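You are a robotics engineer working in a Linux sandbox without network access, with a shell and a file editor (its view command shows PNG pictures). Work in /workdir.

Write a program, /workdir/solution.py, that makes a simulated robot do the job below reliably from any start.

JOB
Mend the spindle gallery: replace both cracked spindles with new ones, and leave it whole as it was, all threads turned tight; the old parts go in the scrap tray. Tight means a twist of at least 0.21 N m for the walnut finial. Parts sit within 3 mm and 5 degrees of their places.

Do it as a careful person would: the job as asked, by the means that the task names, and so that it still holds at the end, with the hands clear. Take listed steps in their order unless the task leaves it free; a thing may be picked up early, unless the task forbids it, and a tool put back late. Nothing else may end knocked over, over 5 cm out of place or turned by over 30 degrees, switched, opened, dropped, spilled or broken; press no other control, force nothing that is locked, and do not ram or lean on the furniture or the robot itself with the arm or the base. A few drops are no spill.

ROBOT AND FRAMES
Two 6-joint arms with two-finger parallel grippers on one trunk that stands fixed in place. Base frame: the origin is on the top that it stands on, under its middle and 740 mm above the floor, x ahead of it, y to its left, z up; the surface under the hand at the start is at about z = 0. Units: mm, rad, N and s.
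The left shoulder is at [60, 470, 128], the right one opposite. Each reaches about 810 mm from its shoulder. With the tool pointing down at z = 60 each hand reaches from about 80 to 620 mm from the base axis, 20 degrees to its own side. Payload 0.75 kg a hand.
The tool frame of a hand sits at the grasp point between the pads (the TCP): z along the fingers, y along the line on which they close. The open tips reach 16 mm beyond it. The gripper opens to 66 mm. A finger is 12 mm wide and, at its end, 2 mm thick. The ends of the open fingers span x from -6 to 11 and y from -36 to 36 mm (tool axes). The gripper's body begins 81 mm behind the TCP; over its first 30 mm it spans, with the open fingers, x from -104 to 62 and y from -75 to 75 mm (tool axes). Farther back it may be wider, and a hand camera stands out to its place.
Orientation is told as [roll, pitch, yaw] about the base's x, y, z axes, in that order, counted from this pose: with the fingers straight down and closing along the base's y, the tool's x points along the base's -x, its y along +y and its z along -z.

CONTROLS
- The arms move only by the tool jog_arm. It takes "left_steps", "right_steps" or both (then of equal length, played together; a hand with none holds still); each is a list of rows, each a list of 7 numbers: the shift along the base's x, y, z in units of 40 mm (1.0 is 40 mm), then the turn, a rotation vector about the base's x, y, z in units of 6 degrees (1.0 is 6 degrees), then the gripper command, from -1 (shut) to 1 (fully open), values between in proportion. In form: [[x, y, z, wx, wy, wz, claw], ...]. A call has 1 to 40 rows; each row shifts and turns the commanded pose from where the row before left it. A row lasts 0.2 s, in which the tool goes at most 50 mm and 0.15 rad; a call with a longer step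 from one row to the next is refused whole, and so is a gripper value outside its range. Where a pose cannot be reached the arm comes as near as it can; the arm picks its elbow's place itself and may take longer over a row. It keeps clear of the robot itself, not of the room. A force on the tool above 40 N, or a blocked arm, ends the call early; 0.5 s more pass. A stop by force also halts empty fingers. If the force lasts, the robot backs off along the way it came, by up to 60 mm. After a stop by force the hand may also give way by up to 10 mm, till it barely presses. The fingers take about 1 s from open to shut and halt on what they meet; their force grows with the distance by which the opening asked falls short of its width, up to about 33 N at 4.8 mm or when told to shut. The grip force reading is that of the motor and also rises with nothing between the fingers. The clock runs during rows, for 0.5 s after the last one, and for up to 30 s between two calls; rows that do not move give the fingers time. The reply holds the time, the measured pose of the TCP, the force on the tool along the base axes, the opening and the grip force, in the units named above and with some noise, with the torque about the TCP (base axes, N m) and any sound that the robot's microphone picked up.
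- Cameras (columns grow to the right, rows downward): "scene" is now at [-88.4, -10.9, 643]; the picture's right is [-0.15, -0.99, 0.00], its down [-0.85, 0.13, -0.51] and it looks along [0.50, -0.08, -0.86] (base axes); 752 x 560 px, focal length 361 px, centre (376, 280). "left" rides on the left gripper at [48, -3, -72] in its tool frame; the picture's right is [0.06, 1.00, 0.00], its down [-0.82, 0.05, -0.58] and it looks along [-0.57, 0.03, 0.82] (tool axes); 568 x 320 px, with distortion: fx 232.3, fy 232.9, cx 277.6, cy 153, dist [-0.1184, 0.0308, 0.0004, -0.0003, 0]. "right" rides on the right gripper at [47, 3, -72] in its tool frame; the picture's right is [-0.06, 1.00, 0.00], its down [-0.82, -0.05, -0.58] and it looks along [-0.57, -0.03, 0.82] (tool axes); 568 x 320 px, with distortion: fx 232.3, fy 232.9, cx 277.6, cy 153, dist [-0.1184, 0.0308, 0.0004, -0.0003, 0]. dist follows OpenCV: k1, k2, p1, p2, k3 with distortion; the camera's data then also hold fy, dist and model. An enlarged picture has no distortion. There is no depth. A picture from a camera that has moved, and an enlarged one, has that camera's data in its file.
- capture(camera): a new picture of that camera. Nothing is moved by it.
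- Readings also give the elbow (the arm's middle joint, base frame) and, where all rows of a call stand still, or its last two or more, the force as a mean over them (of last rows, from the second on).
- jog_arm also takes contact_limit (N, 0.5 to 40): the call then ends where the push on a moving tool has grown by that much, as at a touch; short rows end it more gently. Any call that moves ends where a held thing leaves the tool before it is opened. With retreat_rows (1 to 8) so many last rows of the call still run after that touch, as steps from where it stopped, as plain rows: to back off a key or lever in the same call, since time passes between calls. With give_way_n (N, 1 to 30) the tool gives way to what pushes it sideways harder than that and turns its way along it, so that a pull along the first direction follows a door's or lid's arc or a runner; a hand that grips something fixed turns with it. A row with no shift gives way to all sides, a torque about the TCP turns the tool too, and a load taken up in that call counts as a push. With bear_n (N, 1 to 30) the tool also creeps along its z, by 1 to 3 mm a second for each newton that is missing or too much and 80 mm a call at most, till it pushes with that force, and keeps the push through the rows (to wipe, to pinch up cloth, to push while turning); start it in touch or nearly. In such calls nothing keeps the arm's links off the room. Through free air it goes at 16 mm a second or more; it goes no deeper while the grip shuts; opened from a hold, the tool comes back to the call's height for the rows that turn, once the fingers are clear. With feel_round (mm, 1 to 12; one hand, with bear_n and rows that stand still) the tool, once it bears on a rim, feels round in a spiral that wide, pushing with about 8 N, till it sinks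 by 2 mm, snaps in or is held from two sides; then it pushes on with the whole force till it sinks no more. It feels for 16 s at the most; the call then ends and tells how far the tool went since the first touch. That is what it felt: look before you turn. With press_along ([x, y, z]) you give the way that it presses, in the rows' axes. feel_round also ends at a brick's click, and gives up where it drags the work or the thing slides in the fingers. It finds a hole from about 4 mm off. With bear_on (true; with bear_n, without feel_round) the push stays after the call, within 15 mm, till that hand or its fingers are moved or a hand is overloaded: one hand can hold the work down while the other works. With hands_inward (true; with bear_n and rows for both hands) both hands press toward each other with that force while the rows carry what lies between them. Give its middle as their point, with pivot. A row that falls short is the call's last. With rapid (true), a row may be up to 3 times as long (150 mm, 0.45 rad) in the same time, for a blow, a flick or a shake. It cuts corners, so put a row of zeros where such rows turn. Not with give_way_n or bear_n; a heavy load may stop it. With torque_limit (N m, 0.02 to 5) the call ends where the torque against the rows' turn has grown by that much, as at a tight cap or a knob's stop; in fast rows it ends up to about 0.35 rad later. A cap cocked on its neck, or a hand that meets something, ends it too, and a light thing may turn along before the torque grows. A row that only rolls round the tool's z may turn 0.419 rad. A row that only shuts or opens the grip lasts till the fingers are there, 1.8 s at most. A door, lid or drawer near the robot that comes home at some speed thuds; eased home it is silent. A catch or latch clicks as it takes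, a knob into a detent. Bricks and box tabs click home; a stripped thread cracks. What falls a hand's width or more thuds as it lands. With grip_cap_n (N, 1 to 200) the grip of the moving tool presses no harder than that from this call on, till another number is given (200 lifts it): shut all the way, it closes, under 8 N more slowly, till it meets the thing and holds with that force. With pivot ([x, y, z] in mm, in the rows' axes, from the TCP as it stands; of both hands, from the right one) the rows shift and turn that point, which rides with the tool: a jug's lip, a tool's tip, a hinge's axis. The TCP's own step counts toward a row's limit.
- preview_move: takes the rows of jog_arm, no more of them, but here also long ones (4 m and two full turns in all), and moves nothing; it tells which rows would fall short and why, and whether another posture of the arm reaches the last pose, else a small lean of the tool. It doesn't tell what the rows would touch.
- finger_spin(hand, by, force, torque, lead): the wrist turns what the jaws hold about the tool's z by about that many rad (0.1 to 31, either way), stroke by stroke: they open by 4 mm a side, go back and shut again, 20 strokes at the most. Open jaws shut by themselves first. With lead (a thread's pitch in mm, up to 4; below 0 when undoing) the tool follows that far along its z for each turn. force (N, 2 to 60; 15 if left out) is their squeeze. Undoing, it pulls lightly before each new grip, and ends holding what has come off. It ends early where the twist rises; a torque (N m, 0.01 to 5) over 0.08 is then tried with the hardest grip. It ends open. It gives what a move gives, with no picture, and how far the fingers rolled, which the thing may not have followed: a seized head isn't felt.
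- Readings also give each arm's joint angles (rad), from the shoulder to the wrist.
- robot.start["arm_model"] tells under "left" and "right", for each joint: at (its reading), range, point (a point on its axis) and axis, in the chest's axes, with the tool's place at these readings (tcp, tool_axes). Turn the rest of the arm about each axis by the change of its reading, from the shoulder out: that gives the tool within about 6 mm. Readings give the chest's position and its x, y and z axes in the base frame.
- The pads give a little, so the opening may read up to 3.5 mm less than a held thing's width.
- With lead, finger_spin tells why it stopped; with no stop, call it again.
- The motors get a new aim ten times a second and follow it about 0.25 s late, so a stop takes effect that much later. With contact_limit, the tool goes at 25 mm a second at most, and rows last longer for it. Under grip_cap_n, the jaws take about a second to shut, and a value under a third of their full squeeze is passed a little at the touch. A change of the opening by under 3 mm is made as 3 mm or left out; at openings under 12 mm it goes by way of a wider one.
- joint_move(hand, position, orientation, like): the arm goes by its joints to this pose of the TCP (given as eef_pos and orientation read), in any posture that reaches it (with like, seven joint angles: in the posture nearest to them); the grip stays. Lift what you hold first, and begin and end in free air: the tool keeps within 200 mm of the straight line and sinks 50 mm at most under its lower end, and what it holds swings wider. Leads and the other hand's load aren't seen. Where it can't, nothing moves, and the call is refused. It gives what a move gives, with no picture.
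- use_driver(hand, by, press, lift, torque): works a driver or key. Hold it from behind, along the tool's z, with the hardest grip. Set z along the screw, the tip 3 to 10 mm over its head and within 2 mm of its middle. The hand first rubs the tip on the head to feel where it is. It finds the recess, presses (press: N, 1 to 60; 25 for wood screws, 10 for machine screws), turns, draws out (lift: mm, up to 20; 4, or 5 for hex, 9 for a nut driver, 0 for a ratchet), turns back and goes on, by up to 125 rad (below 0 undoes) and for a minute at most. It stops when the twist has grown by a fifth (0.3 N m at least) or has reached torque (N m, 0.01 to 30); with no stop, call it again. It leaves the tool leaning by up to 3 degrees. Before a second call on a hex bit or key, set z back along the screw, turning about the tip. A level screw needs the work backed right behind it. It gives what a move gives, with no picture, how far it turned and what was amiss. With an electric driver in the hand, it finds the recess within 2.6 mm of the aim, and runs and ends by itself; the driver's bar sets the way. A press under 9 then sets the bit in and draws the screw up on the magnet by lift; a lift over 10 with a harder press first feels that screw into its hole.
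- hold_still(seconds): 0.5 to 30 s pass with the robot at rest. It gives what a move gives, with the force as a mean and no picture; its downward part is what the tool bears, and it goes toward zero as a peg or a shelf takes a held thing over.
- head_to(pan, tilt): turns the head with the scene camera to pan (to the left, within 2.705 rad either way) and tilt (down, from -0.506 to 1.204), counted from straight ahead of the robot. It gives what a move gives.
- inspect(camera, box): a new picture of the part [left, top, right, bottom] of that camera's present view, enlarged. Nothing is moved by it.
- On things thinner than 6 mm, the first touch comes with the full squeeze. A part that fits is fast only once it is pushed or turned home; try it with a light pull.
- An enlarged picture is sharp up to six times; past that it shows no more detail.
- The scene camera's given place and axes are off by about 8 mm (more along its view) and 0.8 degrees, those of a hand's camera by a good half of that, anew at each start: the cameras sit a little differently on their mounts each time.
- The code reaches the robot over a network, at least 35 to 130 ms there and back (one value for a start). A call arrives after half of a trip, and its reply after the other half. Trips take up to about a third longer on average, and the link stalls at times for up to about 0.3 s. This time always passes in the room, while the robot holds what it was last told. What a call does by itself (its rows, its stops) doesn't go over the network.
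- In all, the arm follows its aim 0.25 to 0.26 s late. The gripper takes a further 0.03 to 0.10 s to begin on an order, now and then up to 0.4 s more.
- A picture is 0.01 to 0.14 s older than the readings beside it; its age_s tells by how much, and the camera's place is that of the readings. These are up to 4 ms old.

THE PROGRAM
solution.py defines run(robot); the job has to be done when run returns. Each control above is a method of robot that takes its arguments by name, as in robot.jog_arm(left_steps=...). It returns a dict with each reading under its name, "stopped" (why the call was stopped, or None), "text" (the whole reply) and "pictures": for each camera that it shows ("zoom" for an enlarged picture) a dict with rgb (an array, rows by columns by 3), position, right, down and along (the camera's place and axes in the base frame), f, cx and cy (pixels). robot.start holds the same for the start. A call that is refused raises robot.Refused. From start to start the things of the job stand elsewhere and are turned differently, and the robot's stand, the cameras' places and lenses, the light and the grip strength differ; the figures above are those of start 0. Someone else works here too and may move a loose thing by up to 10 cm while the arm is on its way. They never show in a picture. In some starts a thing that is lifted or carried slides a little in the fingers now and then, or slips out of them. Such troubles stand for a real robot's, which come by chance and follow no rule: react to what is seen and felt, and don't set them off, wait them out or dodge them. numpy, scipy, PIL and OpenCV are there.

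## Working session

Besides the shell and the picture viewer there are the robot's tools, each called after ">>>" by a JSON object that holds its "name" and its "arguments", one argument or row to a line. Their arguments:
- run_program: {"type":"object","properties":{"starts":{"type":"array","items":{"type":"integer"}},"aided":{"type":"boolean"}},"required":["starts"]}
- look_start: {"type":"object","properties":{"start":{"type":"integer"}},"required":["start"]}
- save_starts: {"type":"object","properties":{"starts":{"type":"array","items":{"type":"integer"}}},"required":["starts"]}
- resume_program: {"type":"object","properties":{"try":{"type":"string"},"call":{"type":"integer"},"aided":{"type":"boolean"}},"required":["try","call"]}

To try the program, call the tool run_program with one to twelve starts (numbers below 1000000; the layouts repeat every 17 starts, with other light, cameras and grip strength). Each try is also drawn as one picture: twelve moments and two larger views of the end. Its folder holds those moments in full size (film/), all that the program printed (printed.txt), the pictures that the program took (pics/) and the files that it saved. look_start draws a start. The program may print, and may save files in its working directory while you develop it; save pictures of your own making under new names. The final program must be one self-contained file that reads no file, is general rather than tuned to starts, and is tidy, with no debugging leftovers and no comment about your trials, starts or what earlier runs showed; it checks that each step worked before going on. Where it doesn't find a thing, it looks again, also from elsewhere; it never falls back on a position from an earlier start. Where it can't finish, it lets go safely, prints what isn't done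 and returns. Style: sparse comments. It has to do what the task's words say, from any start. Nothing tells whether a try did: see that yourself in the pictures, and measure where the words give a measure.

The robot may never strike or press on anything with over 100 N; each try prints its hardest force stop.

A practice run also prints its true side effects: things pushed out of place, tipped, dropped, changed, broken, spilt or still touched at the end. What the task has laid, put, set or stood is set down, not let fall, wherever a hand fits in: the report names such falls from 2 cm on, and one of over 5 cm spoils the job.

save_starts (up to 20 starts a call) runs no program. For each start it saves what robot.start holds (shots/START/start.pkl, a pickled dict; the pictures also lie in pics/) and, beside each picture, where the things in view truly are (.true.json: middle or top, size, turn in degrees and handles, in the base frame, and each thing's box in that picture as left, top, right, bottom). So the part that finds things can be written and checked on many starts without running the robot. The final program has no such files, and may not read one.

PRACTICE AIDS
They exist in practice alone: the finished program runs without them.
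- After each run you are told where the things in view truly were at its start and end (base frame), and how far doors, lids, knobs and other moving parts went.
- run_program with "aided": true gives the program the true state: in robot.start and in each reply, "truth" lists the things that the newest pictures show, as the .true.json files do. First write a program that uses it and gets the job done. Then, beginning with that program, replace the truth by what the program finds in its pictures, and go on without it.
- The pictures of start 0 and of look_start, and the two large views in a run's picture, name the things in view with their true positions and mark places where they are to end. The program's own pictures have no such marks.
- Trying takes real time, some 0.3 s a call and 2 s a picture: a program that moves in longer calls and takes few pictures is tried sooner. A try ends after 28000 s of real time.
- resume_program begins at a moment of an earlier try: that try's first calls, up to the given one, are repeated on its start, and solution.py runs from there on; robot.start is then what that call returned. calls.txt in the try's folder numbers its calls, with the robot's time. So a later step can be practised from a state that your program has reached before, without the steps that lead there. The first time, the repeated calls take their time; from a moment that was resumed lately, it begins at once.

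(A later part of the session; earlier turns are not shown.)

```bash
cd /workdir && cat src/c_arm.py src/d_find.py
```

```text
# ---------------------------------------------------------------- arms

JOINTS = [0, 1, 3, 4, 5, 6]
OPEN_WIDTH, WRIST_REACH, INWARD_LIMIT = 66.0, 594.0, 1.33
STIFFNESS = np.array([100, 95, 250, 45, 45, 10.0])


class Hand(Node):
    """The true tool frame. Its parameters are the errors of the joint readings."""

    def __init__(self, arm):
        super().__init__(arm.side + " hand")
        self.arm, self.error = arm, np.zeros(6)

    def basis(self):
        return self.arm.forward(self.arm.q + self.error, True)[1]

    def nudge(self, d):
        self.error = self.error + d
        self.T = self.arm.forward(self.arm.q + self.error)


class Arm:
    """One arm. Its poses are true ones: the readings, plus joint errors that the cameras measure.

    Each joint trails its command by a sag, plus or minus a friction band according to the way it moves.
    """

    def __init__(self, robot, side, belief):
        self.robot, self.side, self.belief = robot, side, belief
        start = robot.start
        model, chest = start["arm_model"][side], np.array(start["chest position"], float)
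        self.q0, self.limits = np.array(model["at"])[JOINTS], np.array(model["range"])[JOINTS]
        self.limits[0, 1] = min(self.limits[0, 1], INWARD_LIMIT)
        self.points, self.axes = np.array(model["point"])[JOINTS] + chest, unit(np.array(model["axis"])[JOINTS])
        self.tool0 = pose(model["tcp"] + chest, Rotation.from_matrix(np.array(model["tool_axes"]).T).as_matrix())
        self.shoulder = self.points[1]
        self.bias, self.friction = np.zeros(6), np.ones(6)
        self.doubt = np.tile(np.diag([0.005, 0.2]) ** 2, (6, 1, 1))
        self.claw, self.load = 1.0, 0.0
        self.hand, self.q = Hand(self), self.q0
        belief.loosen(self.hand, np.diag(np.array([1.0, 1.2, 1.5, 2.0, 2.0, 2.0]) * DEG) ** 2)
        self.take(start)
        self.command, self.adrift = self.aim(self.q), True
        self.lens = inv(self.read) @ camera_pose(start["pictures"][side])
        self.camera = Node(side + " camera", self.lens.copy(), parent=self.hand)
        belief.loosen(self.camera, spread(5, 0.45, 0.45))

    @property
    def error(self):
        return self.hand.error

    def forward(self, q, jacobian=False, links=6):
        T, axes, points = np.eye(4), [], []
        for a, p, d in zip(self.axes[:links], self.points, q - self.q0):
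            axes.append(T[:3, :3] @ a)
            points.append(apply(T, p))
            R = turn(a * d)
            T = T @ pose(p - R @ p, R)
        T = T @ self.tool0 if links == 6 else T
        if jacobian:
            return T, np.vstack([np.cross(axes, T[:3, 3] - points).T, np.transpose(axes)])
        return T

    def seed(self, T):
        """Joint angles near this pose, with the elbow up and the wrist unflipped."""
        d = T[:3, 3] - 200 * T[:3, 2] - self.shoulder
        azimuth = np.arctan2(d[1], d[0])
        x, y, z = T[:3, 2] @ turn(UP * azimuth)
        q = np.array([azimuth * self.axes[0, 2], 0.3, 1.2, 0, np.arctan2(-z, x), 0])
        F = self.forward(q, True)
        q[5] = F[1][3:, 5] @ rotvec(T[:3, :3] @ F[0][:3, :3].T)
        return q

    def inverse(self, T, q=None):
        q = self.seed(T) if q is None else q
        for _ in range(40):
            F, J = self.forward(q, True)
            e = np.r_[T[:3, 3] - F[:3, 3], 200 * rotvec(T[:3, :3] @ F[:3, :3].T)]
            if np.abs(e).max() < 0.005:
                break
            J[3:] *= 200
            d = np.linalg.solve(J.T @ J + 4 * np.eye(6), J.T @ e)
            q = q + d * min(1, 0.4 / np.abs(d).max())
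        return q

    def solve(self, T):
        """The joint readings for this pose, or None if it is not comfortably within reach."""
        if np.linalg.norm(T[:3, 3] - 200 * T[:3, 2] - self.shoulder) > WRIST_REACH:
            return None
        q = self.inverse(T)
        if np.linalg.norm(self.forward(q)[:3, 3] - T[:3, 3]) > 1:
            return None
        q = q - self.error
        q[5] = wrap(q[5])
        return q if self.margin(q) > 0.05 else None

    def margin(self, q):
        """How far the nearest joint is from a limit or from an awkward posture."""
        return min((q - self.limits[:, 0]).min(), (self.limits[:, 1] - q).min(), q[1] + 0.7, q[2] - 0.15, q[4] - 0.15)

    def azimuth(self, p):
        return np.arctan2(p[1] - self.shoulder[1], p[0] - self.shoulder[0])

    def parts(self, q=None, width=None):
        """Point clouds of the hand's parts, the forearm and the upper arm."""
        q = (self.q if q is None else q) + self.error
        T = self.forward(q)
        elbow = self.forward(q, links=2)
        ends = [apply(T, [0, 0, -200]), apply(elbow, self.points[2]), self.shoulder + 0.0]
        ends[2] = 0.4 * ends[1] + 0.6 * ends[2]
        ball = 45 * np.vstack([np.eye(3), -np.eye(3)])
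        links = [(np.linspace(a, b, 7)[:, None] + ball).reshape(-1, 3) for a, b in zip(ends, ends[1:])]
        return [apply(T, P) for P in hand_parts(round(self.width if width is None else width))] + links

    def take(self, reply):
        s = self.side
        R = Rotation.from_euler("xyz", reply[s + "_orientation"]).as_matrix() @ np.diag([-1.0, 1, -1])
        self.read = pose(reply[s + "_eef_pos"], R)
        q = self.inverse(self.read, np.array(reply[s + "_joint angles"])[JOINTS])
        moved = np.abs(q - self.q)
        self.belief.loosen(self.hand, np.diag(0.003 ** 2 * (moved + moved[1:3].sum()) + 0.0005 ** 2))
        self.q, self.width = q, reply[s + "_width"]
        self.force = np.array(reply.get(s + "_mean force", reply[s + "_force"]))
        self.torque = np.array(reply[s + "_torque"])
        self.hand.T = self.forward(self.q + self.error)

    def lag(self, q):
        """Each joint's sag under gravity and its friction band, in rad, and the Jacobian."""
        T, J = self.forward(q, True)
        hand = np.cross(J[3:].T, 200 * T[:3, 2])[:, 2] / 100
        wrist = J[2] / 100 - hand
        camera = np.cross(J[3:].T, T[:3, 0])[:, 2]
        sag = [0, 5.4, 1.5, 0, 0, 0] * wrist + [0, 1.8, 0.3, 3, 1.8, 0] * hand + [0, 2.5, -2, -2, -2, 0] * camera
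        band = np.array([1.7, 5.8 + 3.0 * abs(wrist[1] + 0.35 * hand[1]), 4.3, 1.8, 4.5, 1.2])
        return sag * 1e-3, band * 1e-3, J

    def aim(self, q, way=0.0, push=(0, 0, 0)):
        """The command under which the joints, moving that way, read q while the hand pushes with that force."""
        sag, band, J = self.lag(q)
        return self.forward(q + sag + way * band * self.friction + self.bias + J[:3].T @ (push + UP * self.load) / 1000 / STIFFNESS)

    def anchor(self):
        """Make the command exactly known again, in free air."""
        if self.adrift:
            self.command = self.aim(self.q)
            angles = Rotation.from_matrix(self.command[:3, :3] @ np.diag([-1.0, 1, -1])).as_euler("xyz")
            try:
                self.take(self.robot.joint_move(hand=self.side, position=self.command[:3, 3].tolist(),
                                                orientation=angles.tolist(), like=np.insert(self.q, 2, 0).tolist()))
                self.adrift = False
            except self.robot.Refused:
                pass

    def rows_to(self, T):
        d, w = T[:3, 3] - self.command[:3, 3], rotvec(T[:3, :3] @ self.command[:3, :3].T)
        n = int(max(1, np.ceil(np.linalg.norm(d) / 48), np.ceil(np.linalg.norm(w) / 0.145)))
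        self.command = T
        return [[*(d / n / 40), *(w / n / (6 * DEG)), self.claw]] * n

    def still(self, count):
        return [[0] * 6 + [self.claw]] * count

    def jog(self, rows, **options):
        """Gives the reason for a stop, or None."""
        for i in range(0, len(rows), 40):
            reply = self.robot.jog_arm(**{self.side + "_steps": rows[i:i + 40]}, **options)
            self.take(reply)
            stopped = reply["stopped"] or ("out of reach" if "out of reach" in reply["text"] else None)
            if stopped:
                self.command, self.adrift = self.aim(self.q), True
                break
        return stopped

    def play(self, path, push=(0, 0, 0), learn=True, **options):
        """Run through these joint readings, leading each joint by its friction; then let the friction go slack."""
        rows, last, way, before = [], self.q, np.zeros(6), self.q
        for q in path:
            going = (np.sign(q - last) == way) | (np.abs(q - last) > 0.0012)
            way, last = np.where(going, np.sign(q - last), way), np.where(going, q, last)
            rows += self.rows_to(self.aim(last, way, push))
        rows += self.still(3)
        rows += self.rows_to(self.aim(last, 0.0, push))
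        stopped = self.jog(rows + self.still(1), **options)
        self.doubt += np.diag([0.0007, 0.01]) ** 2 + np.diag([0.003, 0.02]) ** 2 * np.abs(self.q - before).sum()
        if learn and not stopped:
            self.learn(last, way)
        return stopped

    def learn(self, q, way):
        """Correct each joint's offset and friction by how far it ended from q, moving that way."""
        band = self.lag(q)[1]
        for j in np.flatnonzero(way):
            h = np.array([1.0, way[j] * band[j]])
            gain = self.doubt[j] @ h / (h @ self.doubt[j] @ h + 0.002 ** 2)
            bias, friction = np.array([self.bias[j], self.friction[j]]) + gain * (q[j] - self.q[j])
            self.bias[j], self.friction[j] = np.clip(bias, -0.03, 0.03), np.clip(friction, 0.4, 2.0)
            self.doubt[j] -= np.outer(gain, h @ self.doubt[j])

    def line(self, A, B, q, step, last_step):
        """Joint readings along a straight line, slowing down at its end."""
        d = B[:3, 3] - A[:3, 3]
        w = rotvec(B[:3, :3] @ A[:3, :3].T)
        length = max(np.linalg.norm(d), 300 * np.linalg.norm(w), 1e-6)
        left, size = [0.0], min(step, last_step)
        while left[-1] + 1.3 * size < length:
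            left.append(left[-1] + size)
            size = min(step, size * 1.7)
        path = []
        for s in 1 - np.array(left[::-1]) / length:
            q = self.inverse(pose(A[:3, 3] + s * d, turn(s * w) @ A[:3, :3]), q + self.error) - self.error
            path.append(q)
        return path

    def move(self, *goals, step=12.0, **options):
        path, A = [self.q], self.hand.T
        for B in goals:
            path += self.line(A, B, path[-1], step, 2.0 if B is goals[-1] else step / 2)
            A = B
        return self.play(path[1:], **options)

    def swing(self, *goals, **options):
        """Through these joint readings on straight lines in joint space."""
        path = [self.q]
        for q in goals:
            a = path[-1]
            n = max(1, int(np.ceil((np.abs(q - a) / [0.07, 0.07, 0.1, 0.11, 0.11, 0.12]).max())))
            s = np.arange(1, n + 1) / n if q is not goals[-1] else np.r_[np.arange(1, n) / n, 1 - 0.45 / n, 1 - 0.15 / n, 1]
            path += [a + k * (q - a) for k in s]
        return self.play(path[1:], **options)

    def home(self, T, tolerance=0.7, step=6.0):
        """Go to T, and correct by the readings till the hand is that near."""
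        for _ in range(6):
            miss = self.hand.at - T[:3, 3]
            if np.hypot(*miss[:2]) < tolerance and abs(miss[2]) < 1.5 * tolerance + 0.3 and \
                    np.linalg.norm(rotvec(self.hand.T[:3, :3] @ T[:3, :3].T)) < 0.008 * tolerance + 0.002:
                break
            stopped = self.move(T, step=step)
            if stopped:
                raise Trouble(f"the {self.side} hand was stopped: {stopped}")

    def touch_down(self, depth):
        """Sink in short steps till something bears the hand. Tells whether that was within this depth."""
        start = self.hand.T
        while start[2, 3] - self.hand.at[2] < depth:
            z = self.hand.at[2]
            if self.move(shifted(start, UP * (z - start[2, 3] - 5)), step=2.0, learn=False) or z - self.hand.at[2] < 1.0:
                return True
        return False

    def press(self, force):
        """Bear down with this force where the hand stands, through the joints' own softness."""
        goal, start = self.aim(self.q, 0.0, -UP * force), self.command
        d, w = goal[:3, 3] - start[:3, 3], rotvec(goal[:3, :3] @ start[:3, :3].T)
        rows = [self.rows_to(pose(start[:3, 3] + k * d, turn(k * w) @ start[:3, :3]))[0] for k in np.arange(1, 6) / 5]
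        return self.jog(rows + self.still(1))

    def roll(self, angle, step=0.14, **options):
        """Turn about the tool's z."""
        n = int(np.ceil(abs(angle) / step))
        z = self.command[:3, 2]
        self.command = self.command @ pose(yaw=angle)
        return self.jog([[0, 0, 0, *(z * angle / n / (6 * DEG)), self.claw]] * n + self.still(2), **options)

    def grip(self, width, **options):
        """Ask for this opening; 0 shuts."""
        self.claw = float(np.clip(2 * width / OPEN_WIDTH - 1, -1, 1))
        self.jog(self.still(2), **options)
        return self.width


# ---------------------------------------------------------------- the bench

class Bench:
    """What stands where, kept up to date by the cameras; and the arms' ways between those things."""

    def __init__(self, robot):
        self.robot, self.belief = robot, Belief()
        self.arms = self.left, self.right = [Arm(robot, side, self.belief) for side in ("left", "right")]
        self.head = Node("head")
        self.eye = Node("scene camera", parent=self.head)
        self.belief.loosen(self.eye, spread(9, 0.9, 0.9))
        self.stand = Node("stand", shapes=STAND)
        self.base = Node("gallery", shapes=BASE)
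        self.rail = Node("handrail", pose(UP * RAIL_SEAT), RAIL, self.base)
        self.finial = Node("finial", pose(UP * RAIL_TOP), FINIAL, self.base)
        self.spindles = {x: Node("spindle", pose((x, 0, BASE_TOP - TENON)), SPINDLE, self.base) for x in SLOTS}
        self.holder, self.tray = Node("holder", shapes=HOLDER), Node("scrap tray", shapes=TRAY)
        self.leaflet = Node("leaflet", shapes=LEAFLET)
        self.parts = [self.rail, self.finial, *self.spindles.values()]
        self.placed = [self.stand]

    def group(self, thing):
        """The thing with all that rides on it."""
        return [thing] + [p for p in self.parts if thing in p.chain()[1:]]

    def things(self):
        known = self.placed + [arm.hand for arm in self.arms]
        return self.placed + [p for p in self.parts if p.chain()[-1] in known and p not in self.placed]

    def held(self, arm):
        return [p for p in self.parts if p.parent is arm.hand]

    # ------------------------------------------------------------ seeing

    def view(self, arm=None, around=None, pic=None):
        """A picture from this hand's camera, or else the scene camera; enlarged around some points."""
        name, camera = (arm.side, arm.camera) if arm else ("scene", self.eye)
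        if around is not None:
            whole = arm.whole if arm else self.whole
            uv = whole.project(around)
            low, high = np.clip(uv.min(0), 0, whole.size), np.clip(uv.max(0), 0, whole.size)
            half = whole.size / 2 * np.clip(((high - low) / whole.size).max(), 1 / 6, 1)
            middle = np.clip((low + high) / 2, half, whole.size - half)
            box = [int(v) for v in np.r_[middle - half, middle + half].round()]
            pic = self.robot.inspect(camera=name, box=box)["pictures"]["zoom"]
            nominal = arm.read @ arm.lens if arm else self.head.T
            camera = Node("zoom", inv(nominal) @ camera_pose(pic), parent=camera)
        elif pic is None:
            pic = self.robot.capture(camera=name)["pictures"][name]
        view = View(pic, camera)
        if around is None and not arm:
            self.head.T, self.whole = camera_pose(pic), view
        for other in self.arms:
            if other is not arm:
                for P in other.parts():
                    view.cover_hull(P)
        for side in (1, -1) if arm else ():
            near, far = (view.project(apply(arm.hand.T, finger_corners(arm.width, side, n))) for n in (38, 60))
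            out = unit(view.project(apply(arm.hand.T, [0, 60 * side, -10])) - view.project(apply(arm.hand.T, [0, 0, -10])))
            down = unit(far[4] - near[3])
            view.cover(np.vstack([near[0] + 3000 * out + 600 * down, near[:4], far[4], far[4] + 3000 * down]))
        return view

    def fit(self, views, things, least=0.6, coarse=True):
        """Fit the things to the views; undo it, and give None, unless that share of their edges is found."""
        saved = self.belief.save()
        fit = Fit(self.belief, views, things, [t for t in self.things() if t is not self.stand], coarse)
        count, share = fit.support()
        if count >= 20 and share >= least:
            return fit
        self.belief.restore(saved)
        return None

    def find_fingers(self, arm, pic):
        """Measure where the hand's camera sits, from the fingertips in its picture."""
        arm.whole = View(pic, arm.camera)
        tips = Node("fingers", None, [Wire(finger_corners(arm.width, side)) for side in (1, -1)], arm.hand)
        return self.fit([arm.whole], [tips], 0.8)

    def search(self, thing, view, patch, colour, centres, yaws, least=0.6):
        """Find a thing that stands on the bench anywhere among these places."""
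        start, old = self.belief.save(), thing.T
        best, best_score = None, 0.0
        for T in sweep(view, patch, colour, centres, yaws):
            thing.T = T
            self.belief.reset(thing, flat(12, 4))
            fit = self.fit([view], self.group(thing), least)
            score = fit.support()[1] if fit else 0.0
            if score > best_score:
                best, best_score = self.belief.save(), score
            self.belief.restore(start)
            if score > 0.85:
                break
        thing.T = old
        if best:
            self.belief.restore(best)
            self.placed = [t for t in self.placed if t is not thing] + [thing]
        return best is not None

    # ------------------------------------------------------------ moving

    def clearance(self, arm, q, width=None, ignore=()):
        """Least distance of the arm, and of what it holds, from everything else."""
        held = [top for part in self.held(arm) for top in self.group(part)]
        T = arm.forward(q + arm.error) @ inv(arm.hand.T)
        P = np.vstack(arm.parts(q, width) + [apply(T @ p.world, surface(p)) for p in held if p not in ignore])
        other = self.left if arm is self.right else self.right
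        gap = min(P[:, 2].min() + (10 if ignore else 0), cdist(P, np.vstack(other.parts())).min() - 10)
        for thing in self.things():
            if thing not in held and thing not in ignore:
                near = P if thing is self.stand else P[np.linalg.norm(P - thing.at, axis=1) < radius(thing) + min(gap, 60)]
                gap = min(gap, thing.distance(near).min(initial=np.inf))
        return min(gap, 60.0)

    def route_gap(self, arm, route):
        """By how much a route through these joint readings keeps the wanted distance, or fails to."""
        path = np.vstack([np.linspace(a, b, int((np.abs(b - a) / [0.03, 0.03, 0.04, 0.08, 0.08, 0.12]).max()) + 2)
                          for a, b in zip(route, route[1:])])
        far = [np.abs(path - q) @ [400, 400, 300, 100, 150, 50] for q in (route[0], route[-1])]
        ends = [self.clearance(arm, q) for q in (route[0], route[-1])]
        wanted = np.minimum(30, np.minimum(*(e - 2 + 0.15 * d for e, d in zip(ends, far))))
        worst = np.inf
        for i in np.random.default_rng(0).permutation(len(path)):
            worst = min(worst, self.clearance(arm, path[i]) - wanted[i])
            if worst < -15:
                break
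        return worst

    def travel(self, arm, T):
        """Take the hand to a pose in free air, over whatever is in the way."""
        goal = arm.solve(T)
        if goal is None:
            raise Trouble(f"the {arm.side} hand cannot reach {T[:3, 3].round()}")
        rng = np.random.default_rng(0)
        best, best_gap = None, -np.inf
        for n in range(60):
            route = [arm.q, goal]
            if n:
                rise = 0.12 * n if n < 4 else rng.uniform(0.05, 0.6)
                vias = [q + [0, -rise, 0.45 * rise, 0, 0, 0] + (n >= 4) * rng.normal(0, 0.12, 6) for q in route]
                vias[0][5], vias[1][5] = arm.q[5], goal[5]
                if min(arm.margin(q) for q in vias) < min(0, arm.margin(arm.q)):
                    continue
                route = [arm.q, *vias, goal]
            gap = self.route_gap(arm, route)
            if gap > best_gap:
                best, best_gap = route, gap
            if gap >= 0:
                break
        if best_gap < -15:
            raise Trouble(f"the {arm.side} hand has no free way to {T[:3, 3].round()}")
        stopped = arm.swing(*best[1:])
        if stopped:
            raise Trouble(f"the {arm.side} arm was stopped on its way: {stopped}")
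        arm.anchor()

    def park(self, arm):
        side = np.sign(arm.shoulder[1])
        T = tool_pose([320, 430 * side, 300], -0.2 * side)
        if np.linalg.norm(arm.hand.at - T[:3, 3]) > 30:
            self.travel(arm, T)


def surface(thing):
    """Points on a part that a hand carries."""
    shape = thing.shapes[0]
    if isinstance(shape, Box):
        return shape.c + shape.h * grid(np.linspace(-1, 1, 21), (-1, 1), (-1, 1))
    return np.array([r * heading(a) + z * UP for r, z in shape.rz for a in np.arange(6) * np.pi / 3])


def radius(thing):
    """A sphere of this size about the thing's origin holds it."""
    return {"spindle": 120, "finial": 40, "leaflet": 360}.get(thing.name, 180)
```

```bash
cd /workdir && cat src/e_hand.py src/f_job.py
```

```text
# ---------------------------------------------------------------- handling

WEIGHT = {"finial": 0.15, "handrail": 1.2, "spindle": 0.15, "gallery": 4.6}
PAD_MIDDLE = 2.5


def in_fingers(part, shift, tilt, twist=0.0):
    """Covariance of a held part that may shift, and turn about the grasp point."""
    lever = np.eye(6)
    lever[:3, 3:] = np.cross(np.eye(3), part.T[:3, 3]).T
    return lever @ np.diag(np.array([shift, 0.5, shift, 0.5 * DEG, tilt * DEG, twist * DEG]) ** 2) @ lever.T


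def grasp_at(p, yaw, lean=0.0):
    return tool_pose(p, yaw, lean) @ pose([-PAD_MIDDLE, 0, 0])


def upright_at(part, p, yaw):
    """The tool pose, with this yaw, that holds a round part upright at p."""
    back = inv(part.T)
    return pose(p, yaw=yaw - tool_yaw(back)) @ back


def turns(first, step=15):
    """All yaws, the nearest to the first one first."""
    return [first + a * DEG for a in sorted(range(-180, 180, step), key=abs)]


class Handler(Bench):
    """Looking, taking and placing."""

    def look(self, arm, thing, zoom=None, least=0.5):
        """Measure a thing, and what the hand holds, with the hand's camera."""
        root = thing.chain()[-1]
        things = [t for t in self.group(root) if t.shapes]
        things += [p for p in self.held(arm) if p not in things]
        views = [self.view(arm)] + ([] if zoom is None else [self.view(arm, zoom)])
        for doubt in (flat(0.3, 0.1), flat(7, 3)):
            saved = self.belief.save()
            if root in self.placed:
                self.belief.loosen(root, doubt)
            fit = self.fit(views, things, least)
            if fit:
                return fit
            self.belief.restore(saved)
        return None

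    def find(self, arm, thing, zoom=None):
        if not self.look(arm, thing, zoom):
            raise Trouble(f"the {thing.name} is not where it was")

    def above(self, arm, T, height):
        """T raised by this height, leaning outward as much as the reach needs."""
        axis = np.cross(heading(arm.azimuth(T[:3, 3])), UP)
        for lean in np.arange(0, 30, 3) * DEG:
            high = pose(T[:3, 3] + UP * height, turn(axis * lean) @ T[:3, :3])
            if arm.solve(high) is not None:
                break
        return high

    def choose(self, arm, options, tool, width, ignore, rise=25.0, enough=10.0):
        """The first option whose tool pose is within reach and has room; else the one with the most room."""
        best, most = None, 1.0
        for option in options:
            T = tool(*option)
            q = arm.solve(T)
            if q is not None and abs(q[5]) < 2.8 and arm.solve(shifted(T, UP * rise)) is not None:
                room = self.clearance(arm, q, width, ignore)
                if room >= enough:
                    return option
                if room > most:
                    best, most = option, room
        return best

    def settle(self, arm, thing, goal, tolerance, zoom=None):
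        """Correct the hand till the camera sees it at the pose that goal() gives."""
        for _ in range(3):
            self.find(arm, thing, zoom)
            miss = arm.hand.at - goal()[:3, 3]
            arm.home(goal(), tolerance)
            print("   miss", miss, arm.hand.at - goal()[:3, 3])
            if np.linalg.norm(miss) < 3 * tolerance:
                break

    def reach_for(self, arm, part, grasp, width, tolerance=1.0, rise=30.0):
        arm.grip(width)
        self.travel(arm, self.above(arm, grasp(), 65))
        self.find(arm, part)
        arm.home(self.above(arm, grasp(), rise), 2.0)
        arm.move(grasp(), step=5.0)
        self.settle(arm, part, grasp, tolerance)

    def shut_on(self, arm, part, size):
        width = arm.grip(0)
        if not size - 5 < width < size + 2:
            raise Trouble(f"the fingers closed to {width:.0f} mm at the {part.name}")

    def own(self, arm, part):
        """From now on the part rides in this hand."""
        root = part.chain()[-1]
        if root in self.placed:
            self.belief.loosen(root, flat(1, 0.5))
        part.attach(arm.hand)
        self.placed = [t for t in self.placed if t is not part]
        self.belief.reset(part, in_fingers(part, 1.0, 1.5, 0.7 * (part is self.rail)))
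        arm.load = WEIGHT[part.name]

    def disown(self, arm, part, parent, T):
        part.parent, part.T, arm.load = parent, T, 0.0
        self.belief.fix(part)
        if parent is None:
            self.placed = self.placed + [part]
        self.belief.loosen(part.chain()[-1], flat(1.5, 0.7 * (part is not self.finial or parent is not None)))

    def lift(self, arm, height):
        arm.move(shifted(arm.hand.T, UP * min(height, 30)), *[self.above(arm, arm.hand.T, height)] * (height > 30),
                 step=3.0, learn=False)

    def room_map(self, heights, things):
        """For places on the bench, the distance to the things that reach up to these heights."""
        xs, ys = np.arange(-100, 700, 5.0), np.arange(-600, 600, 5.0)
        cells = grid(xs, ys, [0.0])
        gaps = np.min([t.distance(cells + UP * z) for t in things for z in heights], axis=0)
        room = 5 * cv2.distanceTransform((gaps > 3).reshape(len(xs), -1).astype(np.uint8), cv2.DIST_L2, 5)
        return lambda P: View.read(room, np.stack([P[..., 1] - ys[0], P[..., 0] - xs[0]], -1) / 5)

    def free_spots(self, arm, part, reserved=()):
        """Poses for a part on bare bench top within this arm's reach, the best first."""
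        things = [t for t in self.placed if t is not part] + list(reserved)
        low, tall = self.room_map((5, 20), things), self.room_map((80, 125), things)
        long = part is self.rail
        foot = grid(np.linspace(-150, 150, 21), (-16, 16), [0.0]) if long else np.zeros((0, 3))
        foot = np.vstack([foot, grid((-20, 20), (-40, 0, 40), [0.0])])
        body = grid(np.linspace(-85, 85, 5), np.linspace(-75, 75, 5), [0.0])
        centres = grid(np.arange(70, 520, 10.0), np.arange(-420, 420, 10.0), [0.0])
        reach = np.linalg.norm((centres - arm.shoulder)[:, :2], axis=1)
        centres = centres[(reach > 220) & (reach < 500)]
        found = []
        for yaw in np.arange(0, 180, 10) * DEG:
            P, Q = (centres[:, None] + apply(pose(yaw=yaw), points) for points in (foot, body))
            room = np.minimum(low(P).min(1), tall(Q).min(1) + 5)
            uv = self.plain.project(P)
            bare = (self.plain.read(self.bare, uv) * self.plain.sees(uv)).mean(1)
            cost = 0.3 * np.linalg.norm(centres - self.base.at, axis=1) - 6 * np.minimum(room, 45) - 600 * bare
            found += [(c, p, yaw) for c, p, r, g in zip(cost, centres, room, bare) if r > 14 and g > 0.6]
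        return [pose(p, yaw=yaw) for _, p, yaw in sorted(found, key=lambda f: f[0])[:30]]

    def put_aside(self, arm, part, width, reserved=()):
        options = [(spot @ pose(yaw=k * np.pi),) for spot in self.free_spots(arm, part, reserved) for k in (0, 1)]
        spot = self.choose(arm, options, lambda T: T @ inv(part.T), width, [part])
        if spot is None:
            raise Trouble(f"there is no free place for the {part.name}")
        spot = spot[0]
        print("   spot", spot[:3, 3], yaw_of(spot) / DEG)
        self.travel(arm, shifted(spot @ inv(part.T), UP * 35))
        self.belief.loosen(part, in_fingers(part, 2, 2))
        self.fit([self.view(arm)], [part])
        T = spot @ inv(part.T)
        arm.home(shifted(T, UP * 18), 1.5)
        touched = arm.touch_down(35)
        print("   down", part.at)
        if not touched or part.at[2] > 14:
            raise Trouble(f"the {part.name} does not come down on the bench")
        rest = pose(part.at * [1, 1, 0], yaw=yaw_of(part.world))
        arm.press(0)
        arm.grip(width)
        self.disown(arm, part, None, rest)
        self.lift(arm, 45)
        self.look(arm, part)


# ---------------------------------------------------------------- the job

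FINIAL_GRIP, RAIL_GRIP, COLLAR_GRIP, BELLY = 22.5, 20.0, 104.0, 58.0
ROLL_LIMIT, PITCH, SURELY_ON, THREAD_LENGTH, TIGHT = 2.7, 1.25, 6.7, 7.5, 0.37


class Repair(Handler):
    def survey(self):
        for arm in self.arms:
            self.find_fingers(arm, self.robot.start["pictures"][arm.side])
        for arm in self.arms:
            self.park(arm)
        view = self.plain = self.view()
        self.bare = view.tint("grey")
        centres, yaws = grid(np.arange(80, 560, 5.0), np.arange(-450, 450, 5.0), [0.0]), np.arange(-180, 0, 4) * DEG
        self.search(self.base, view, rectangle(300, 32, RAIL_TOP), "wood", centres, yaws)
        self.search(self.holder, view, rectangle(184, 96, HOLDER_TOP), "wood", centres, yaws + np.pi / 2)
        self.search(self.tray, view, rectangle(130, 190, 30), "red", centres, yaws)
        self.search(self.leaflet, view, LEAFLET_FACE, "pale", grid(np.arange(380, 760, 8.0), np.arange(-250, 250, 8.0), [0.0]),
                    np.arange(-135, -45, 3) * DEG)
        self.fit([self.gallery_view()], self.group(self.base))
        self.find_spares()

    def gallery_view(self):
        return self.view(around=apply(self.base.world, grid((-160, 160), (-50, 50), (0, 180))))

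    def find_spares(self):
        view = self.view(around=apply(self.holder.world, grid((-100, 100), (-50, 50), (0, 130))))
        self.fit([view], [self.holder])
        spares = [Node("spindle", pose((x, y, HOLDER_TOP - TENON)), SPINDLE, self.holder) for x, y in HOLDER_SLOTS]
        shares = []
        for spare in spares:
            outline = Outline(view, [spare])
            offset, clear = outline.search(view.project(outline.placed(outline.P)), 2.0)
            shares.append(((np.abs(offset) < 2.0) & (clear > 0.25)).sum() / max(40, len(offset)))
        print("   spares", np.array(shares))
        self.spares = [spares[i] for i in np.argsort(shares)[-2:]]
        self.parts += self.spares
        self.fit([view], self.group(self.holder))

    def find_cracked(self):
        """The slots of the two spindles that are greyer than the others."""
        view = self.gallery_view()
        self.fit([view], self.group(self.base))
        warmth = {}
        for x, spindle in self.spindles.items():
            P = apply(spindle.world, grid((-3, 0, 3), (-3, 0, 3), np.arange(30, 112, 6.0)))
            uv = view.project(P)
            seen = view.sees(uv) & ~hidden(P, view.camera.at, [t for t in self.group(self.base) if t is not spindle])
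            r, _, b = view.read(view.smooth, uv[seen]).T + 4
            warmth[x] = np.median(np.log(r / b))
        print("   warmth", np.array(list(warmth.values())))
        return sorted(warmth, key=warmth.get)[:2]

    # ------------------------------------------------------------ the finial

    def finial_grasp(self, arm, roll, offset=0.0):
        T = tool_pose(self.finial.at + UP * FINIAL_GRIP, arm.azimuth(self.finial.at))
        q = arm.solve(T)
        if q is None:
            raise Trouble("the finial is out of reach")
        return T @ pose(yaw=roll - q[5]) @ pose([-offset, 0, 0])

    def finial_height(self):
        return apply(inv(self.base.world), self.finial.at)[2] - RAIL_TOP

    def regrip(self, arm, roll, offset=0.0):
        """Let go of the finial on its stud, and take it again with the wrist at this angle."""
        if arm.claw < 0:
            arm.press(0)
            arm.grip(52)
        arm.roll(roll - arm.q[5], 0.4)
        self.belief.loosen(self.finial, spread(0, 0, 0, 0.1))
        self.belief.loosen(self.base, flat(1.0, 1.0))
        self.settle(arm, self.finial, lambda: self.finial_grasp(arm, roll, offset), 0.8)
        self.shut_on(arm, self.finial, 33)

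    def stroke(self, arm, angle, step, torque):
        """Turn the finial on its stud, bearing down so that the gallery stays put."""
        before = arm.q[5]
        stopped = arm.roll(angle, step, torque_limit=torque)
        self.finial.T = shifted(self.finial.T, UP * PITCH * (before - arm.q[5]) / (2 * np.pi))
        return stopped

    def comes_off(self, arm):
        """Pull a little, and see whether the finial leaves the gallery behind."""
        finial, base = self.finial, self.base
        arm.press(0)
        self.belief.loosen(finial, spread(0, 0, 0, 0.5))
        self.belief.loosen(base, flat(1.0, 1.0))
        self.find(arm, base)
        before, start, saved = self.finial_height(), arm.hand.T, self.belief.save()
        self.own(arm, finial)
        self.lift(arm, 8)
        rise = arm.hand.at[2] - start[2, 3]
        base.T = shifted(base.T, UP * rise / 2)
        self.belief.loosen(base, spread(1, 0.5, 1, 4))
        self.belief.loosen(finial, spread(0, 0, 0, 2))
        self.find(arm, base)
        print("   pull", before, self.finial_height(), rise, base.at)
        if self.finial_height() > before + 3 and base.at[2] < 2:
            base.T = pose(base.at * [1, 1, 0], yaw=yaw_of(base.T))
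            self.belief.reset(base, flat(1.5, 0.5))
            return True
        arm.load = 0.0
        arm.move(shifted(start, -UP * 4), step=2.0, learn=False)
        self.belief.restore(saved)
        return False

    def unscrew(self, arm):
        self.reach_for(arm, self.finial, lambda: self.finial_grasp(arm, 0, 2.5), 55)
        self.shut_on(arm, self.finial, 33)
        arm.press(5)
        self.stroke(arm, -1.0, 0.05, 0.6)
        for _ in range(16):
            self.regrip(arm, ROLL_LIMIT)
            height = self.finial_height()
            last = height > SURELY_ON - 0.35
            angle = ROLL_LIMIT + arm.q[5]
            arm.press(3.5)
            self.stroke(arm, -(angle if last else min(angle, (SURELY_ON - height) / PITCH * 2 * np.pi)), 0.3, 0.2)
            print("stroke height %.2f" % height, self.base.at, yaw_of(self.base.T) / DEG, arm.torque, arm.q[5])
            if last and self.comes_off(arm):
                return
        raise Trouble("the finial does not come off")

    def take_finial(self, arm):
        part = self.finial
        yaw, = self.choose(arm, [(y,) for y in turns(arm.azimuth(part.at))],
                           lambda y: tool_pose(part.at + UP * FINIAL_GRIP, y), 55, [part])
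        self.reach_for(arm, part, lambda: tool_pose(part.at + UP * FINIAL_GRIP, yaw), 55, 0.6)
        self.shut_on(arm, part, 33)
        self.own(arm, part)
        self.lift(arm, 40)

    def lower_in(self, arm, part, seat, over, top, watch, depth=5.0):
        """Lower a held part past the height at which it meets its seat. over(h) holds it h above the seat."""
        lead = np.zeros(3)

        def offset():
            return part.at - apply(self.base.world, seat)

        for attempt in range(8):
            for _ in range(3):
                arm.home(shifted(over(top + 2.5), lead), 0.45)
                watch()
                if np.hypot(*(offset() - lead)[:2]) < 0.6 and abs(offset()[2] - top - 2.5) < 1.5:
                    break
            before = offset()
            arm.move(shifted(over(top - depth), lead), step=1.2, learn=False)
            self.belief.loosen(part, in_fingers(part, 0.5, 0.7, 0.2))
            watch()
            miss = offset() * [1, 1, 0]
            print("   lower", part.name, top, attempt, before, offset(), "tilt %.1f" % (tilt_of(part.world) / DEG))
            if offset()[2] < top - 1.8:
                return
            lead = lead - 0.6 * miss if np.linalg.norm(miss - lead) > 1 else 1.3 * heading(2.4 * attempt)
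            arm.move(shifted(arm.hand.T, UP * 4), step=2.0, learn=False)
        raise Trouble(f"the {part.name} does not go in")

    def start_thread(self, arm):
        part = self.finial

        def over(height):
            p = apply(self.base.world, UP * (RAIL_TOP + height))
            T = upright_at(part, p, arm.azimuth(p))
            return upright_at(part, p, arm.azimuth(p) + ROLL_LIMIT + arm.solve(T)[5])

        self.travel(arm, self.above(arm, over(10) @ pose([-30, 0, 0]), 30))
        self.find(arm, self.base)
        arm.move(over(16))
        self.lower_in(arm, part, UP * RAIL_TOP, over, STUD_TOP - RAIL_TOP, lambda: self.find(arm, self.base))
        arm.press(3.5)
        before = arm.q[5]
        arm.roll(ROLL_LIMIT - arm.q[5], 0.2, torque_limit=0.2)
        self.find(arm, self.base)
        print("   turned", apply(inv(self.base.world), part.at), part.T[:3, 3], arm.torque); truth(self.robot, "base", "finial")
        self.disown(arm, part, self.base, pose(UP * (RAIL_TOP + THREAD_LENGTH - PITCH * (arm.q[5] - before) / (2 * np.pi))))
        self.belief.loosen(part, spread(0, 0, 0, 0.4))

    def run_down(self, arm):
        for _ in range(12):
            self.regrip(arm, -ROLL_LIMIT)
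            height = self.finial_height()
            arm.press(3.5)
            stopped = self.stroke(arm, ROLL_LIMIT - arm.q[5], 0.25 if height > 2 else 0.1, 0.13)
            print("stroke height %.2f" % height, self.base.at, yaw_of(self.base.T) / DEG, arm.torque, arm.q[5])
            if stopped:
                return

    def tighten(self, arm):
        self.regrip(arm, 0.0, PAD_MIDDLE)
        arm.press(5)
        for _ in range(40):
            arm.roll(0.04, 0.04)
            print("   q5 %.2f" % arm.q[5], arm.torque, arm.width, [t["yaw"] for t in self.robot.truth or [] if "finial" in t["name"] or "base" in t["name"]])
            if arm.torque[2] > TIGHT:
                break
        arm.grip(60)
        arm.press(0)
        self.lift(arm, 45)

    # ------------------------------------------------------------ the handrail

    def take_rail(self, arm):
        rail = self.rail

        def grasp(k):
            return grasp_at(rail.at + UP * RAIL_GRIP, yaw_of(rail.world) + k * np.pi)

        ends = sorted((0, 1), key=lambda k: abs(wrap(yaw_of(rail.world) + k * np.pi - arm.azimuth(rail.at))))
        k, = self.choose(arm, [(k,) for k in ends], grasp, 55, self.group(rail.chain()[-1]))
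        self.reach_for(arm, rail, lambda: grasp(k), 55, 0.8)
        self.shut_on(arm, rail, 32)
        self.own(arm, rail)
        self.lift(arm, 42)

    def seat_rail(self, arm):
        rail = self.rail

        def over(height, k, aside=0.0):
            return self.base.world @ pose([0, aside, RAIL_SEAT + height], yaw=k * np.pi) @ inv(rail.T)

        k = min((0, 1), key=lambda k: abs(wrap(tool_yaw(over(0, k)) - arm.azimuth(self.base.at))))
        aside = 60 * np.sign(apply(inv(self.base.world), arm.shoulder)[1])
        self.travel(arm, self.above(arm, over(30, k, aside), 20))
        self.find(arm, self.base)
        arm.move(self.above(arm, over(30, k), 12), over(33, k))

        def watch():
            self.belief.loosen(self.base, flat(0.5, 0.2))
            if not self.fit([self.view(arm), self.gallery_view()], self.group(self.base) + [rail]):
                raise Trouble("the gallery is not where it was")

        for top in (STUD_TOP - RAIL_SEAT, TENON):
            self.lower_in(arm, rail, UP * RAIL_SEAT, lambda h: over(h, k), top, watch, 6)
        arm.move(over(-2, k), step=1.5, learn=False)
        arm.press(4)
        watch()
        print("   down", apply(inv(self.base.world), rail.at), wrap(yaw_of(rail.world) - yaw_of(self.base.world), np.pi) / DEG, tilt_of(rail.world) / DEG)
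        truth(self.robot, "base", "handrail")
        arm.press(0)
        arm.grip(55)
        self.disown(arm, rail, self.base, pose(UP * RAIL_SEAT, yaw=k * np.pi))
        self.lift(arm, 45)

    # ------------------------------------------------------------ the spindles

    def slot_grasp(self, x, ignore):
        """The yaw and lean with which the left hand works at this slot."""
        p = apply(self.base.world, [x, 0, BASE_TOP - TENON + COLLAR_GRIP])
        options = [(yaw, lean * DEG) for lean in (0, 10, 20, 30) for yaw in turns(self.left.azimuth(p), 10)]
        return self.choose(self.left, options, lambda *o: grasp_at(p, *o), 36, ignore, 30, 9)

    def take_spindle(self, arm, part, yaw, lean):
        self.reach_for(arm, part, lambda: grasp_at(apply(part.world, UP * COLLAR_GRIP), yaw, lean), 36, 0.8, 35)
        self.shut_on(arm, part, 18)
        self.own(arm, part)
        self.lift(arm, 40)

    def hand_over(self, part):
        """The left hand holds the spindle out aslant, and the right hand takes it across its middle."""
        left, right = self.arms
        back = inv(part.T)

        def held_out(p, yaw, slant):
            T = pose(p, turn(UP * yaw) @ turn([0, -slant, 0])) @ pose(-UP * BELLY)
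            return T @ pose(yaw=-tool_yaw(back)) @ back

        def across(T, yaw):
            z = unit(np.cross(T[:3, 2], np.cross(T[:3, 2], UP)))
            x = T[:3, 2] * -1
            return pose(apply(T, UP * (BELLY - 4)) - 6 * z, np.array([x, np.cross(z, x), z]).T) @ pose([-PAD_MIDDLE, 0, 0])

        options = [((x, y, z), -np.pi / 2, slant * DEG) for z in (240, 290) for x in (250, 200, 320) for y in (-40, 20, -100) for slant in (45, 35)]
        options = [o for o in options if right.solve(across(held_out(*o) @ part.T, o[1])) is not None]
        option = self.choose(left, options, held_out, 18, (), 0, 30)
        print("   meet", option)
        self.travel(left, held_out(*option))
        right.grip(60)

        def grasp(short=0.0):
            return across(part.world, option[1]) @ pose(-UP * short)

        self.travel(right, grasp(70))
        self.look(right, part)
        right.move(grasp(25))
        self.look(right, part)
        right.move(grasp(), step=5)
        self.settle(right, part, grasp, 1.5)
        self.shut_on(right, part, 19)
        left.grip(45)
        self.own(right, part)
        left.load = 0.0
        left.move(shifted(left.hand.T, part.world[:3, 2] * 45), step=6)
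        self.look(right, part)

    def scrap(self, part, across):
        arm = self.right

        def lying(k, height=0.0):
            T = self.tray.world @ pose([across, 0, 13.5 + height], yaw=np.pi / 2 + k * np.pi) @ pose(R=turn([0, np.pi / 2, 0])) @ pose(-UP * BELLY)
            return min((T @ pose(yaw=a) @ inv(part.T) for a in np.arange(360) * DEG), key=lambda F: F[2, 2])

        ends = sorted((0, 1), key=lambda k: abs(wrap(tool_yaw(lying(k)) - arm.azimuth(self.tray.at))))
        k, = self.choose(arm, [(k,) for k in ends], lying, 30, [part])
        self.travel(arm, lying(k, 70))
        self.look(arm, self.tray)
        arm.home(lying(k, 12), 2.0)
        arm.touch_down(25)
        print("   down", apply(inv(self.tray.world), apply(part.world, UP * BELLY))); truth(self.robot, "crack")
        arm.press(0)
        arm.grip(30)
        self.disown(arm, part, self.tray, inv(self.tray.world) @ part.world)
        self.lift(arm, 60)

    def insert(self, part, x, yaw):
        arm = self.left

        def over(height):
            return upright_at(part, apply(self.base.world, [x, 0, BASE_TOP + height]), yaw)

        self.travel(arm, self.above(arm, over(0), 45))
        self.find(arm, self.base, apply(part.world, grid((-30, 30), (-30, 30), (-40, 40))))
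        arm.move(over(20), over(5))
        self.lower_in(arm, part, [x, 0, BASE_TOP - TENON], lambda h: over(h - TENON), TENON,
                      lambda: self.find(arm, self.base, apply(part.world, grid((-45, 45), (-45, 45), (0, 20)))), 6)
        arm.move(over(-TENON - 2), step=1.5, learn=False)
        self.belief.loosen(part, in_fingers(part, 1, 1))
        self.look(arm, self.base)
        print("   in slot", apply(inv(self.base.world), part.at), tilt_of(part.world) / DEG)
        arm.press(0)
        arm.grip(36)
        self.disown(arm, part, self.base, pose([x, 0, BASE_TOP - TENON]))
        self.spindles[x] = part
        self.lift(arm, 45)
```

```bash
cd /workdir && for f in hooks stages all off lay lib mk x8; do echo "### $f"; cat dev/$f.py; done; ls runs | tail -30
```

```text
### hooks


# ---- development hooks
import pickle, time
np.set_printoptions(precision=2, suppress=True, linewidth=220)
import builtins, os, traceback
QUIET=[os.getcwd().find('/workdir/dev')<0]
def say(*a): builtins.print(*a); print(*a) if QUIET[0] else None
def print(*a):
    if QUIET[0]:
        with open('log.txt','a') as f: builtins.print(*a,file=f)
    else: builtins.print(*a)
_N=[0]; _T0=time.process_time()
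def _draw(view,things,blockers):
    im=view.rgb.copy(); im[view.blind]=im[view.blind]*0.7+np.array([0,0,60]); sc=1.5 if im.shape[1]<700 else 1.14
    im=cv2.resize(im,None,fx=sc,fy=sc,interpolation=cv2.INTER_CUBIC)
    o=Outline(view,things,blockers,5); uv=view.project(o.placed(o.P)); r,c=o.search(uv,1.0)
    for p,a,b in zip(uv,r,c):
        cv2.circle(im,tuple((((p+.5)*sc-.5)*16).round().astype(int)),12,(0,255,0) if abs(a)<1.2 and b>.25 else (255,0,255),-1,cv2.LINE_AA,4)
    return im
_init=Fit.__init__
def _fit(self,belief,views,things,blockers=(),coarse=True):
    _init(self,belief,views,things,blockers,coarse); _N[0]+=1
    names=sorted({t.name for t in things})
    print('  fit',_N[0],[v.camera.chain()[v.camera.name=='zoom'].name[:5]+'z'*(v.camera.name=='zoom') for v in views],' '.join('%s %d/%.2f'%(n[:7],*self.support(*[t for t in things if t.name==n])) for n in names),'z %.1f'%self.surprise)
    for k,v in enumerate(views):
        im=_draw(v,things,blockers); cv2.putText(im,'%d'%_N[0],(5,22),0,.8,(255,255,0),2); cv2.imwrite('fit%03d_%d.jpg'%(_N[0],k),im[...,::-1])
Fit.__init__=_fit
def _short(r,side):
    return '%s F%s M%s w%.1f g%.0f t%.0f'%(np.array(r[side+'_eef_pos']),np.array(r[side+'_force']),np.array(r[side+'_torque']),r[side+'_width'],r[side+'_finger_force'],r['t'])
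class Spy:
    def __init__(self,robot): self._r=robot; self.start=robot.start; self.Refused=robot.Refused; self.n=0; self.truth=robot.start.get('truth')
    def __getattr__(self,name):
        f=getattr(self._r,name)
        def g(**k):
            r=f(**k); self.n+=1
            if r.get('truth'): self.truth=r['truth']
            opts={a:b for a,b in k.items() if not a.endswith('steps')}
            if name not in('capture','inspect') and ((opts and name!='joint_move') or r['stopped'] or 'out of reach' in r['text'] or 'sound' in r['text'] or 'heard' in r['text']):
                side=k.get('hand') or ('left' if 'left_steps' in k else 'right')
                print(' #%d'%self.n,name,opts,_short(r,side),'|',r['stopped'],'|',[l for l in r['text'].split('\n') if not l.startswith(('left_','right_','t:','chest','head pan','left joints','right joints'))])
            return r
        return g
def truth(robot,*names):
    for t in robot.truth or []:
        if 'centre' in t and any(n in t['name'] for n in names): print('    TRUE',t['name'],t['centre'],t['yaw'],t['tilt'])
def show(n):
    T=n.world; print('    est ',n.name,T[:3,3],'yaw %.1f tilt %.1f'%(yaw_of(T)/DEG,tilt_of(T)/DEG))
import io
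class _P(pickle.Pickler):
    def persistent_id(self,o):
        if isinstance(o,Spy): return ('robot',)
        if isinstance(o,type) and globals().get(o.__name__) is o and o.__module__==Spy.__module__: return ('class',o.__name__)
def checkpoint(b,name):
    for v in [b.whole,b.plain]+[a.whole for a in b.arms]: v._relief={}
    with open('ck_%s.pkl'%name,'wb') as f: _P(f).dump((b,b.robot.n,_N[0]))
    print('CHECKPOINT',name,'call',b.robot.n)
def resume(robot,path):
    class U(pickle.Unpickler):
        def persistent_load(self,p): return robot if p[0]=='robot' else globals()[p[1]]
    b,robot.n,_N[0]=U(open('/workdir/runs/'+path,'rb')).load(); return b
VERBOSE=[False]
_play=Arm.play
def play(self,path,*a,**k):
    r=_play(self,path,*a,**k)
    if VERBOSE[0]:
        print('      play n%d dq'%len(path),((self.q-path[-1])*1e3).round(1),'dx',(self.forward(self.q)[:3,3]-self.forward(path[-1])[:3,3]).round(1),'bias',(self.bias*1e3).round(1),'fr',self.friction.round(2))
    return r
Arm.play=play
def staged(b,*stages):
    try:
        for s in stages: s(b)
    except Exception as e:
        checkpoint(b,'crash'); print(traceback.format_exc()); say('FAILED',s.__name__,repr(e))
### stages

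def stage1(b):
    b.survey(); f=b.finial
    a=b.main=min(b.arms,key=lambda a:np.linalg.norm(a.shoulder-f.at))
    b.unscrew(a); checkpoint(b,'0')
def stage1b(b):
    a=b.main; f=b.finial; b.lift(a,15)
    b.put_aside(a,f,50,[Node('ghost',b.free_spots(a,b.rail)[0],RAIL)])
    b.take_rail(a); b.put_aside(a,b.rail,55); b.park(a)
    b.cracked=b.find_cracked(); print(b.cracked)
    checkpoint(b,'1')
def stage2(b):
    for x,side in zip(b.cracked,(-20,20)):
        old=b.spindles[x]; g=b.slot_grasp(x,[old]); print('grasp',np.array(g)/DEG)
        b.take_spindle(b.left,old,*g); b.hand_over(old); b.park(b.left); b.scrap(old,side); b.park(b.right)
    checkpoint(b,'2')
def stage3(b):
    for x,new in zip(b.cracked,b.spares):
        yaw,lean=b.slot_grasp(x,[])
        p=apply(new.world,UP*COLLAR_GRIP)
        y,=b.choose(b.left,[(y,) for y in turns(b.left.azimuth(p))],lambda y:grasp_at(p,y,lean),36,[new])
        b.take_spindle(b.left,new,y,lean); b.insert(new,x,yaw)
    b.park(b.left)
    checkpoint(b,'3')
def stage4(b):
    b.take_rail(b.main); b.seat_rail(b.main)
    checkpoint(b,'4')
def stage5(b):
    a=b.main
    b.take_finial(a); b.start_thread(a); b.run_down(a); checkpoint(b,'5'); b.tighten(a); b.park(a)
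### all

def run(robot):
    robot=Spy(robot); b=Repair(robot)
    staged(b,stage1,stage1b,stage2,stage3,stage4,stage5)
### off
"""offline: from off import *; b=load('032_start0/ck_crash.pkl')"""
import sys; sys.path.insert(0,'/workdir/dev')
from lib import source
exec(source()+open('/workdir/dev/hooks.py').read())
class Dummy: n=0
def load(p): return resume(Dummy(),p)
### lay
from lib import *
def layout(s):
    d={}
    for f in glob.glob(f'/workdir/shots/{s}/pics/*.true.json'):
        for t in json.load(open(f))['things']:
            if 'centre' in t: d.setdefault(t['name'],{})[tuple(t['centre'])]=t
    return {k:list(v.values()) for k,v in d.items()}
if __name__=='__main__':
  for s in range(17):
    d=layout(s); st=pickle.load(open(f'/workdir/shots/{s}/start.pkl','rb'))
    f=lambda n:' %s(%4.0f,%4.0f,%4.0f)'%(n[:4],*d[n][0]['centre'][:2],d[n][0]['yaw']) if n in d else ' -'
    print(s,f('oak rail base'),f('spindle holder'),f('scrap tray'),f('leaflet'),[tuple(int(v) for v in t['centre'][:2]) for t in d['cracked spindle']],[tuple(int(v) for v in t['centre'][:2]) for t in d['oak spindle'] if t['centre'][2]<75],[k for k in d if k not in('oak rail base','spindle holder','scrap tray','leaflet','cracked spindle','oak spindle','oak handrail','walnut finial')], np.round(st['arm_model']['left']['point'][1]))
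### lib
import sys,glob,json,pickle,time
import numpy as np
from PIL import Image
np.set_printoptions(precision=2,suppress=True,linewidth=200)
def source():
    order=['a_geom','a2_parts','b_vision','c_arm','d_find','e_hand','f_job']
    import os
    return ''.join(open(f'/workdir/src/{n}.py').read() for n in order if os.path.exists(f'/workdir/src/{n}.py'))
open('/tmp/core.py','w').write(source()); sys.path.insert(0,'/tmp')
from core import *
def loadpic(f):
    p=json.load(open(f.replace('.png','.json'))); p['rgb']=np.array(Image.open(f).convert('RGB')); return p
def draw(view,things,blockers=(),scale=2,gain=1.0,spacing=4,hits=True):
    im=np.clip(255*(view.rgb/255.)**(1/gain),0,255).astype(np.uint8)
    im=cv2.resize(im,None,fx=scale,fy=scale,interpolation=cv2.INTER_CUBIC)
    o=Outline(view,things,blockers,spacing); uv=view.project(o.placed(o.P)); r,c=o.search(uv,1.0)
    for p,a,b in zip(uv,r,c):
        cv2.circle(im,tuple((((p+.5)*scale-.5)*16).round().astype(int)),int(10*max(1,scale/1.5)),(0,255,0) if abs(a)<1.2 and b>.25 else (0,120,255),-1,cv2.LINE_AA,4)
    return im
def sheet(ims,out,cols=2):
    h=max(i.shape[0] for i in ims);w=max(i.shape[1] for i in ims);rows=(len(ims)+cols-1)//cols
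    W=np.zeros((h*rows,w*cols,3),np.uint8)
    for k,i in enumerate(ims): W[k//cols*h:k//cols*h+i.shape[0],k%cols*w:k%cols*w+i.shape[1]]=i
    Image.fromarray(W).save(out)
### mk
import sys
sys.path.insert(0,'/workdir/dev')
from lib import source
open('/workdir/solution.py','w').write(source()+''.join(open(f).read() for f in sys.argv[1:]))
### x8

def run(robot):
    robot=Spy(robot); b=Repair(robot)
    def s0(b): b.survey(); checkpoint(b,'survey'); say([(t.name[:4],*t.at[:2].round().tolist()) for t in b.placed[1:]], [tuple(s.T[:2,3].tolist()) for s in b.spares])
    staged(b,s0)
024_start0
025_start0
026_start0
027_start0
028_start0
029_start0
030_start0
031_start0
032_start0
033_start0
034_start0
035_start0
036_start0
037_start0
038_start0
038_start1
038_start2
038_start3
039_start10
039_start11
039_start12
039_start13
039_start14
039_start15
039_start16
039_start5
039_start6
039_start7
039_start8
039_start9
```

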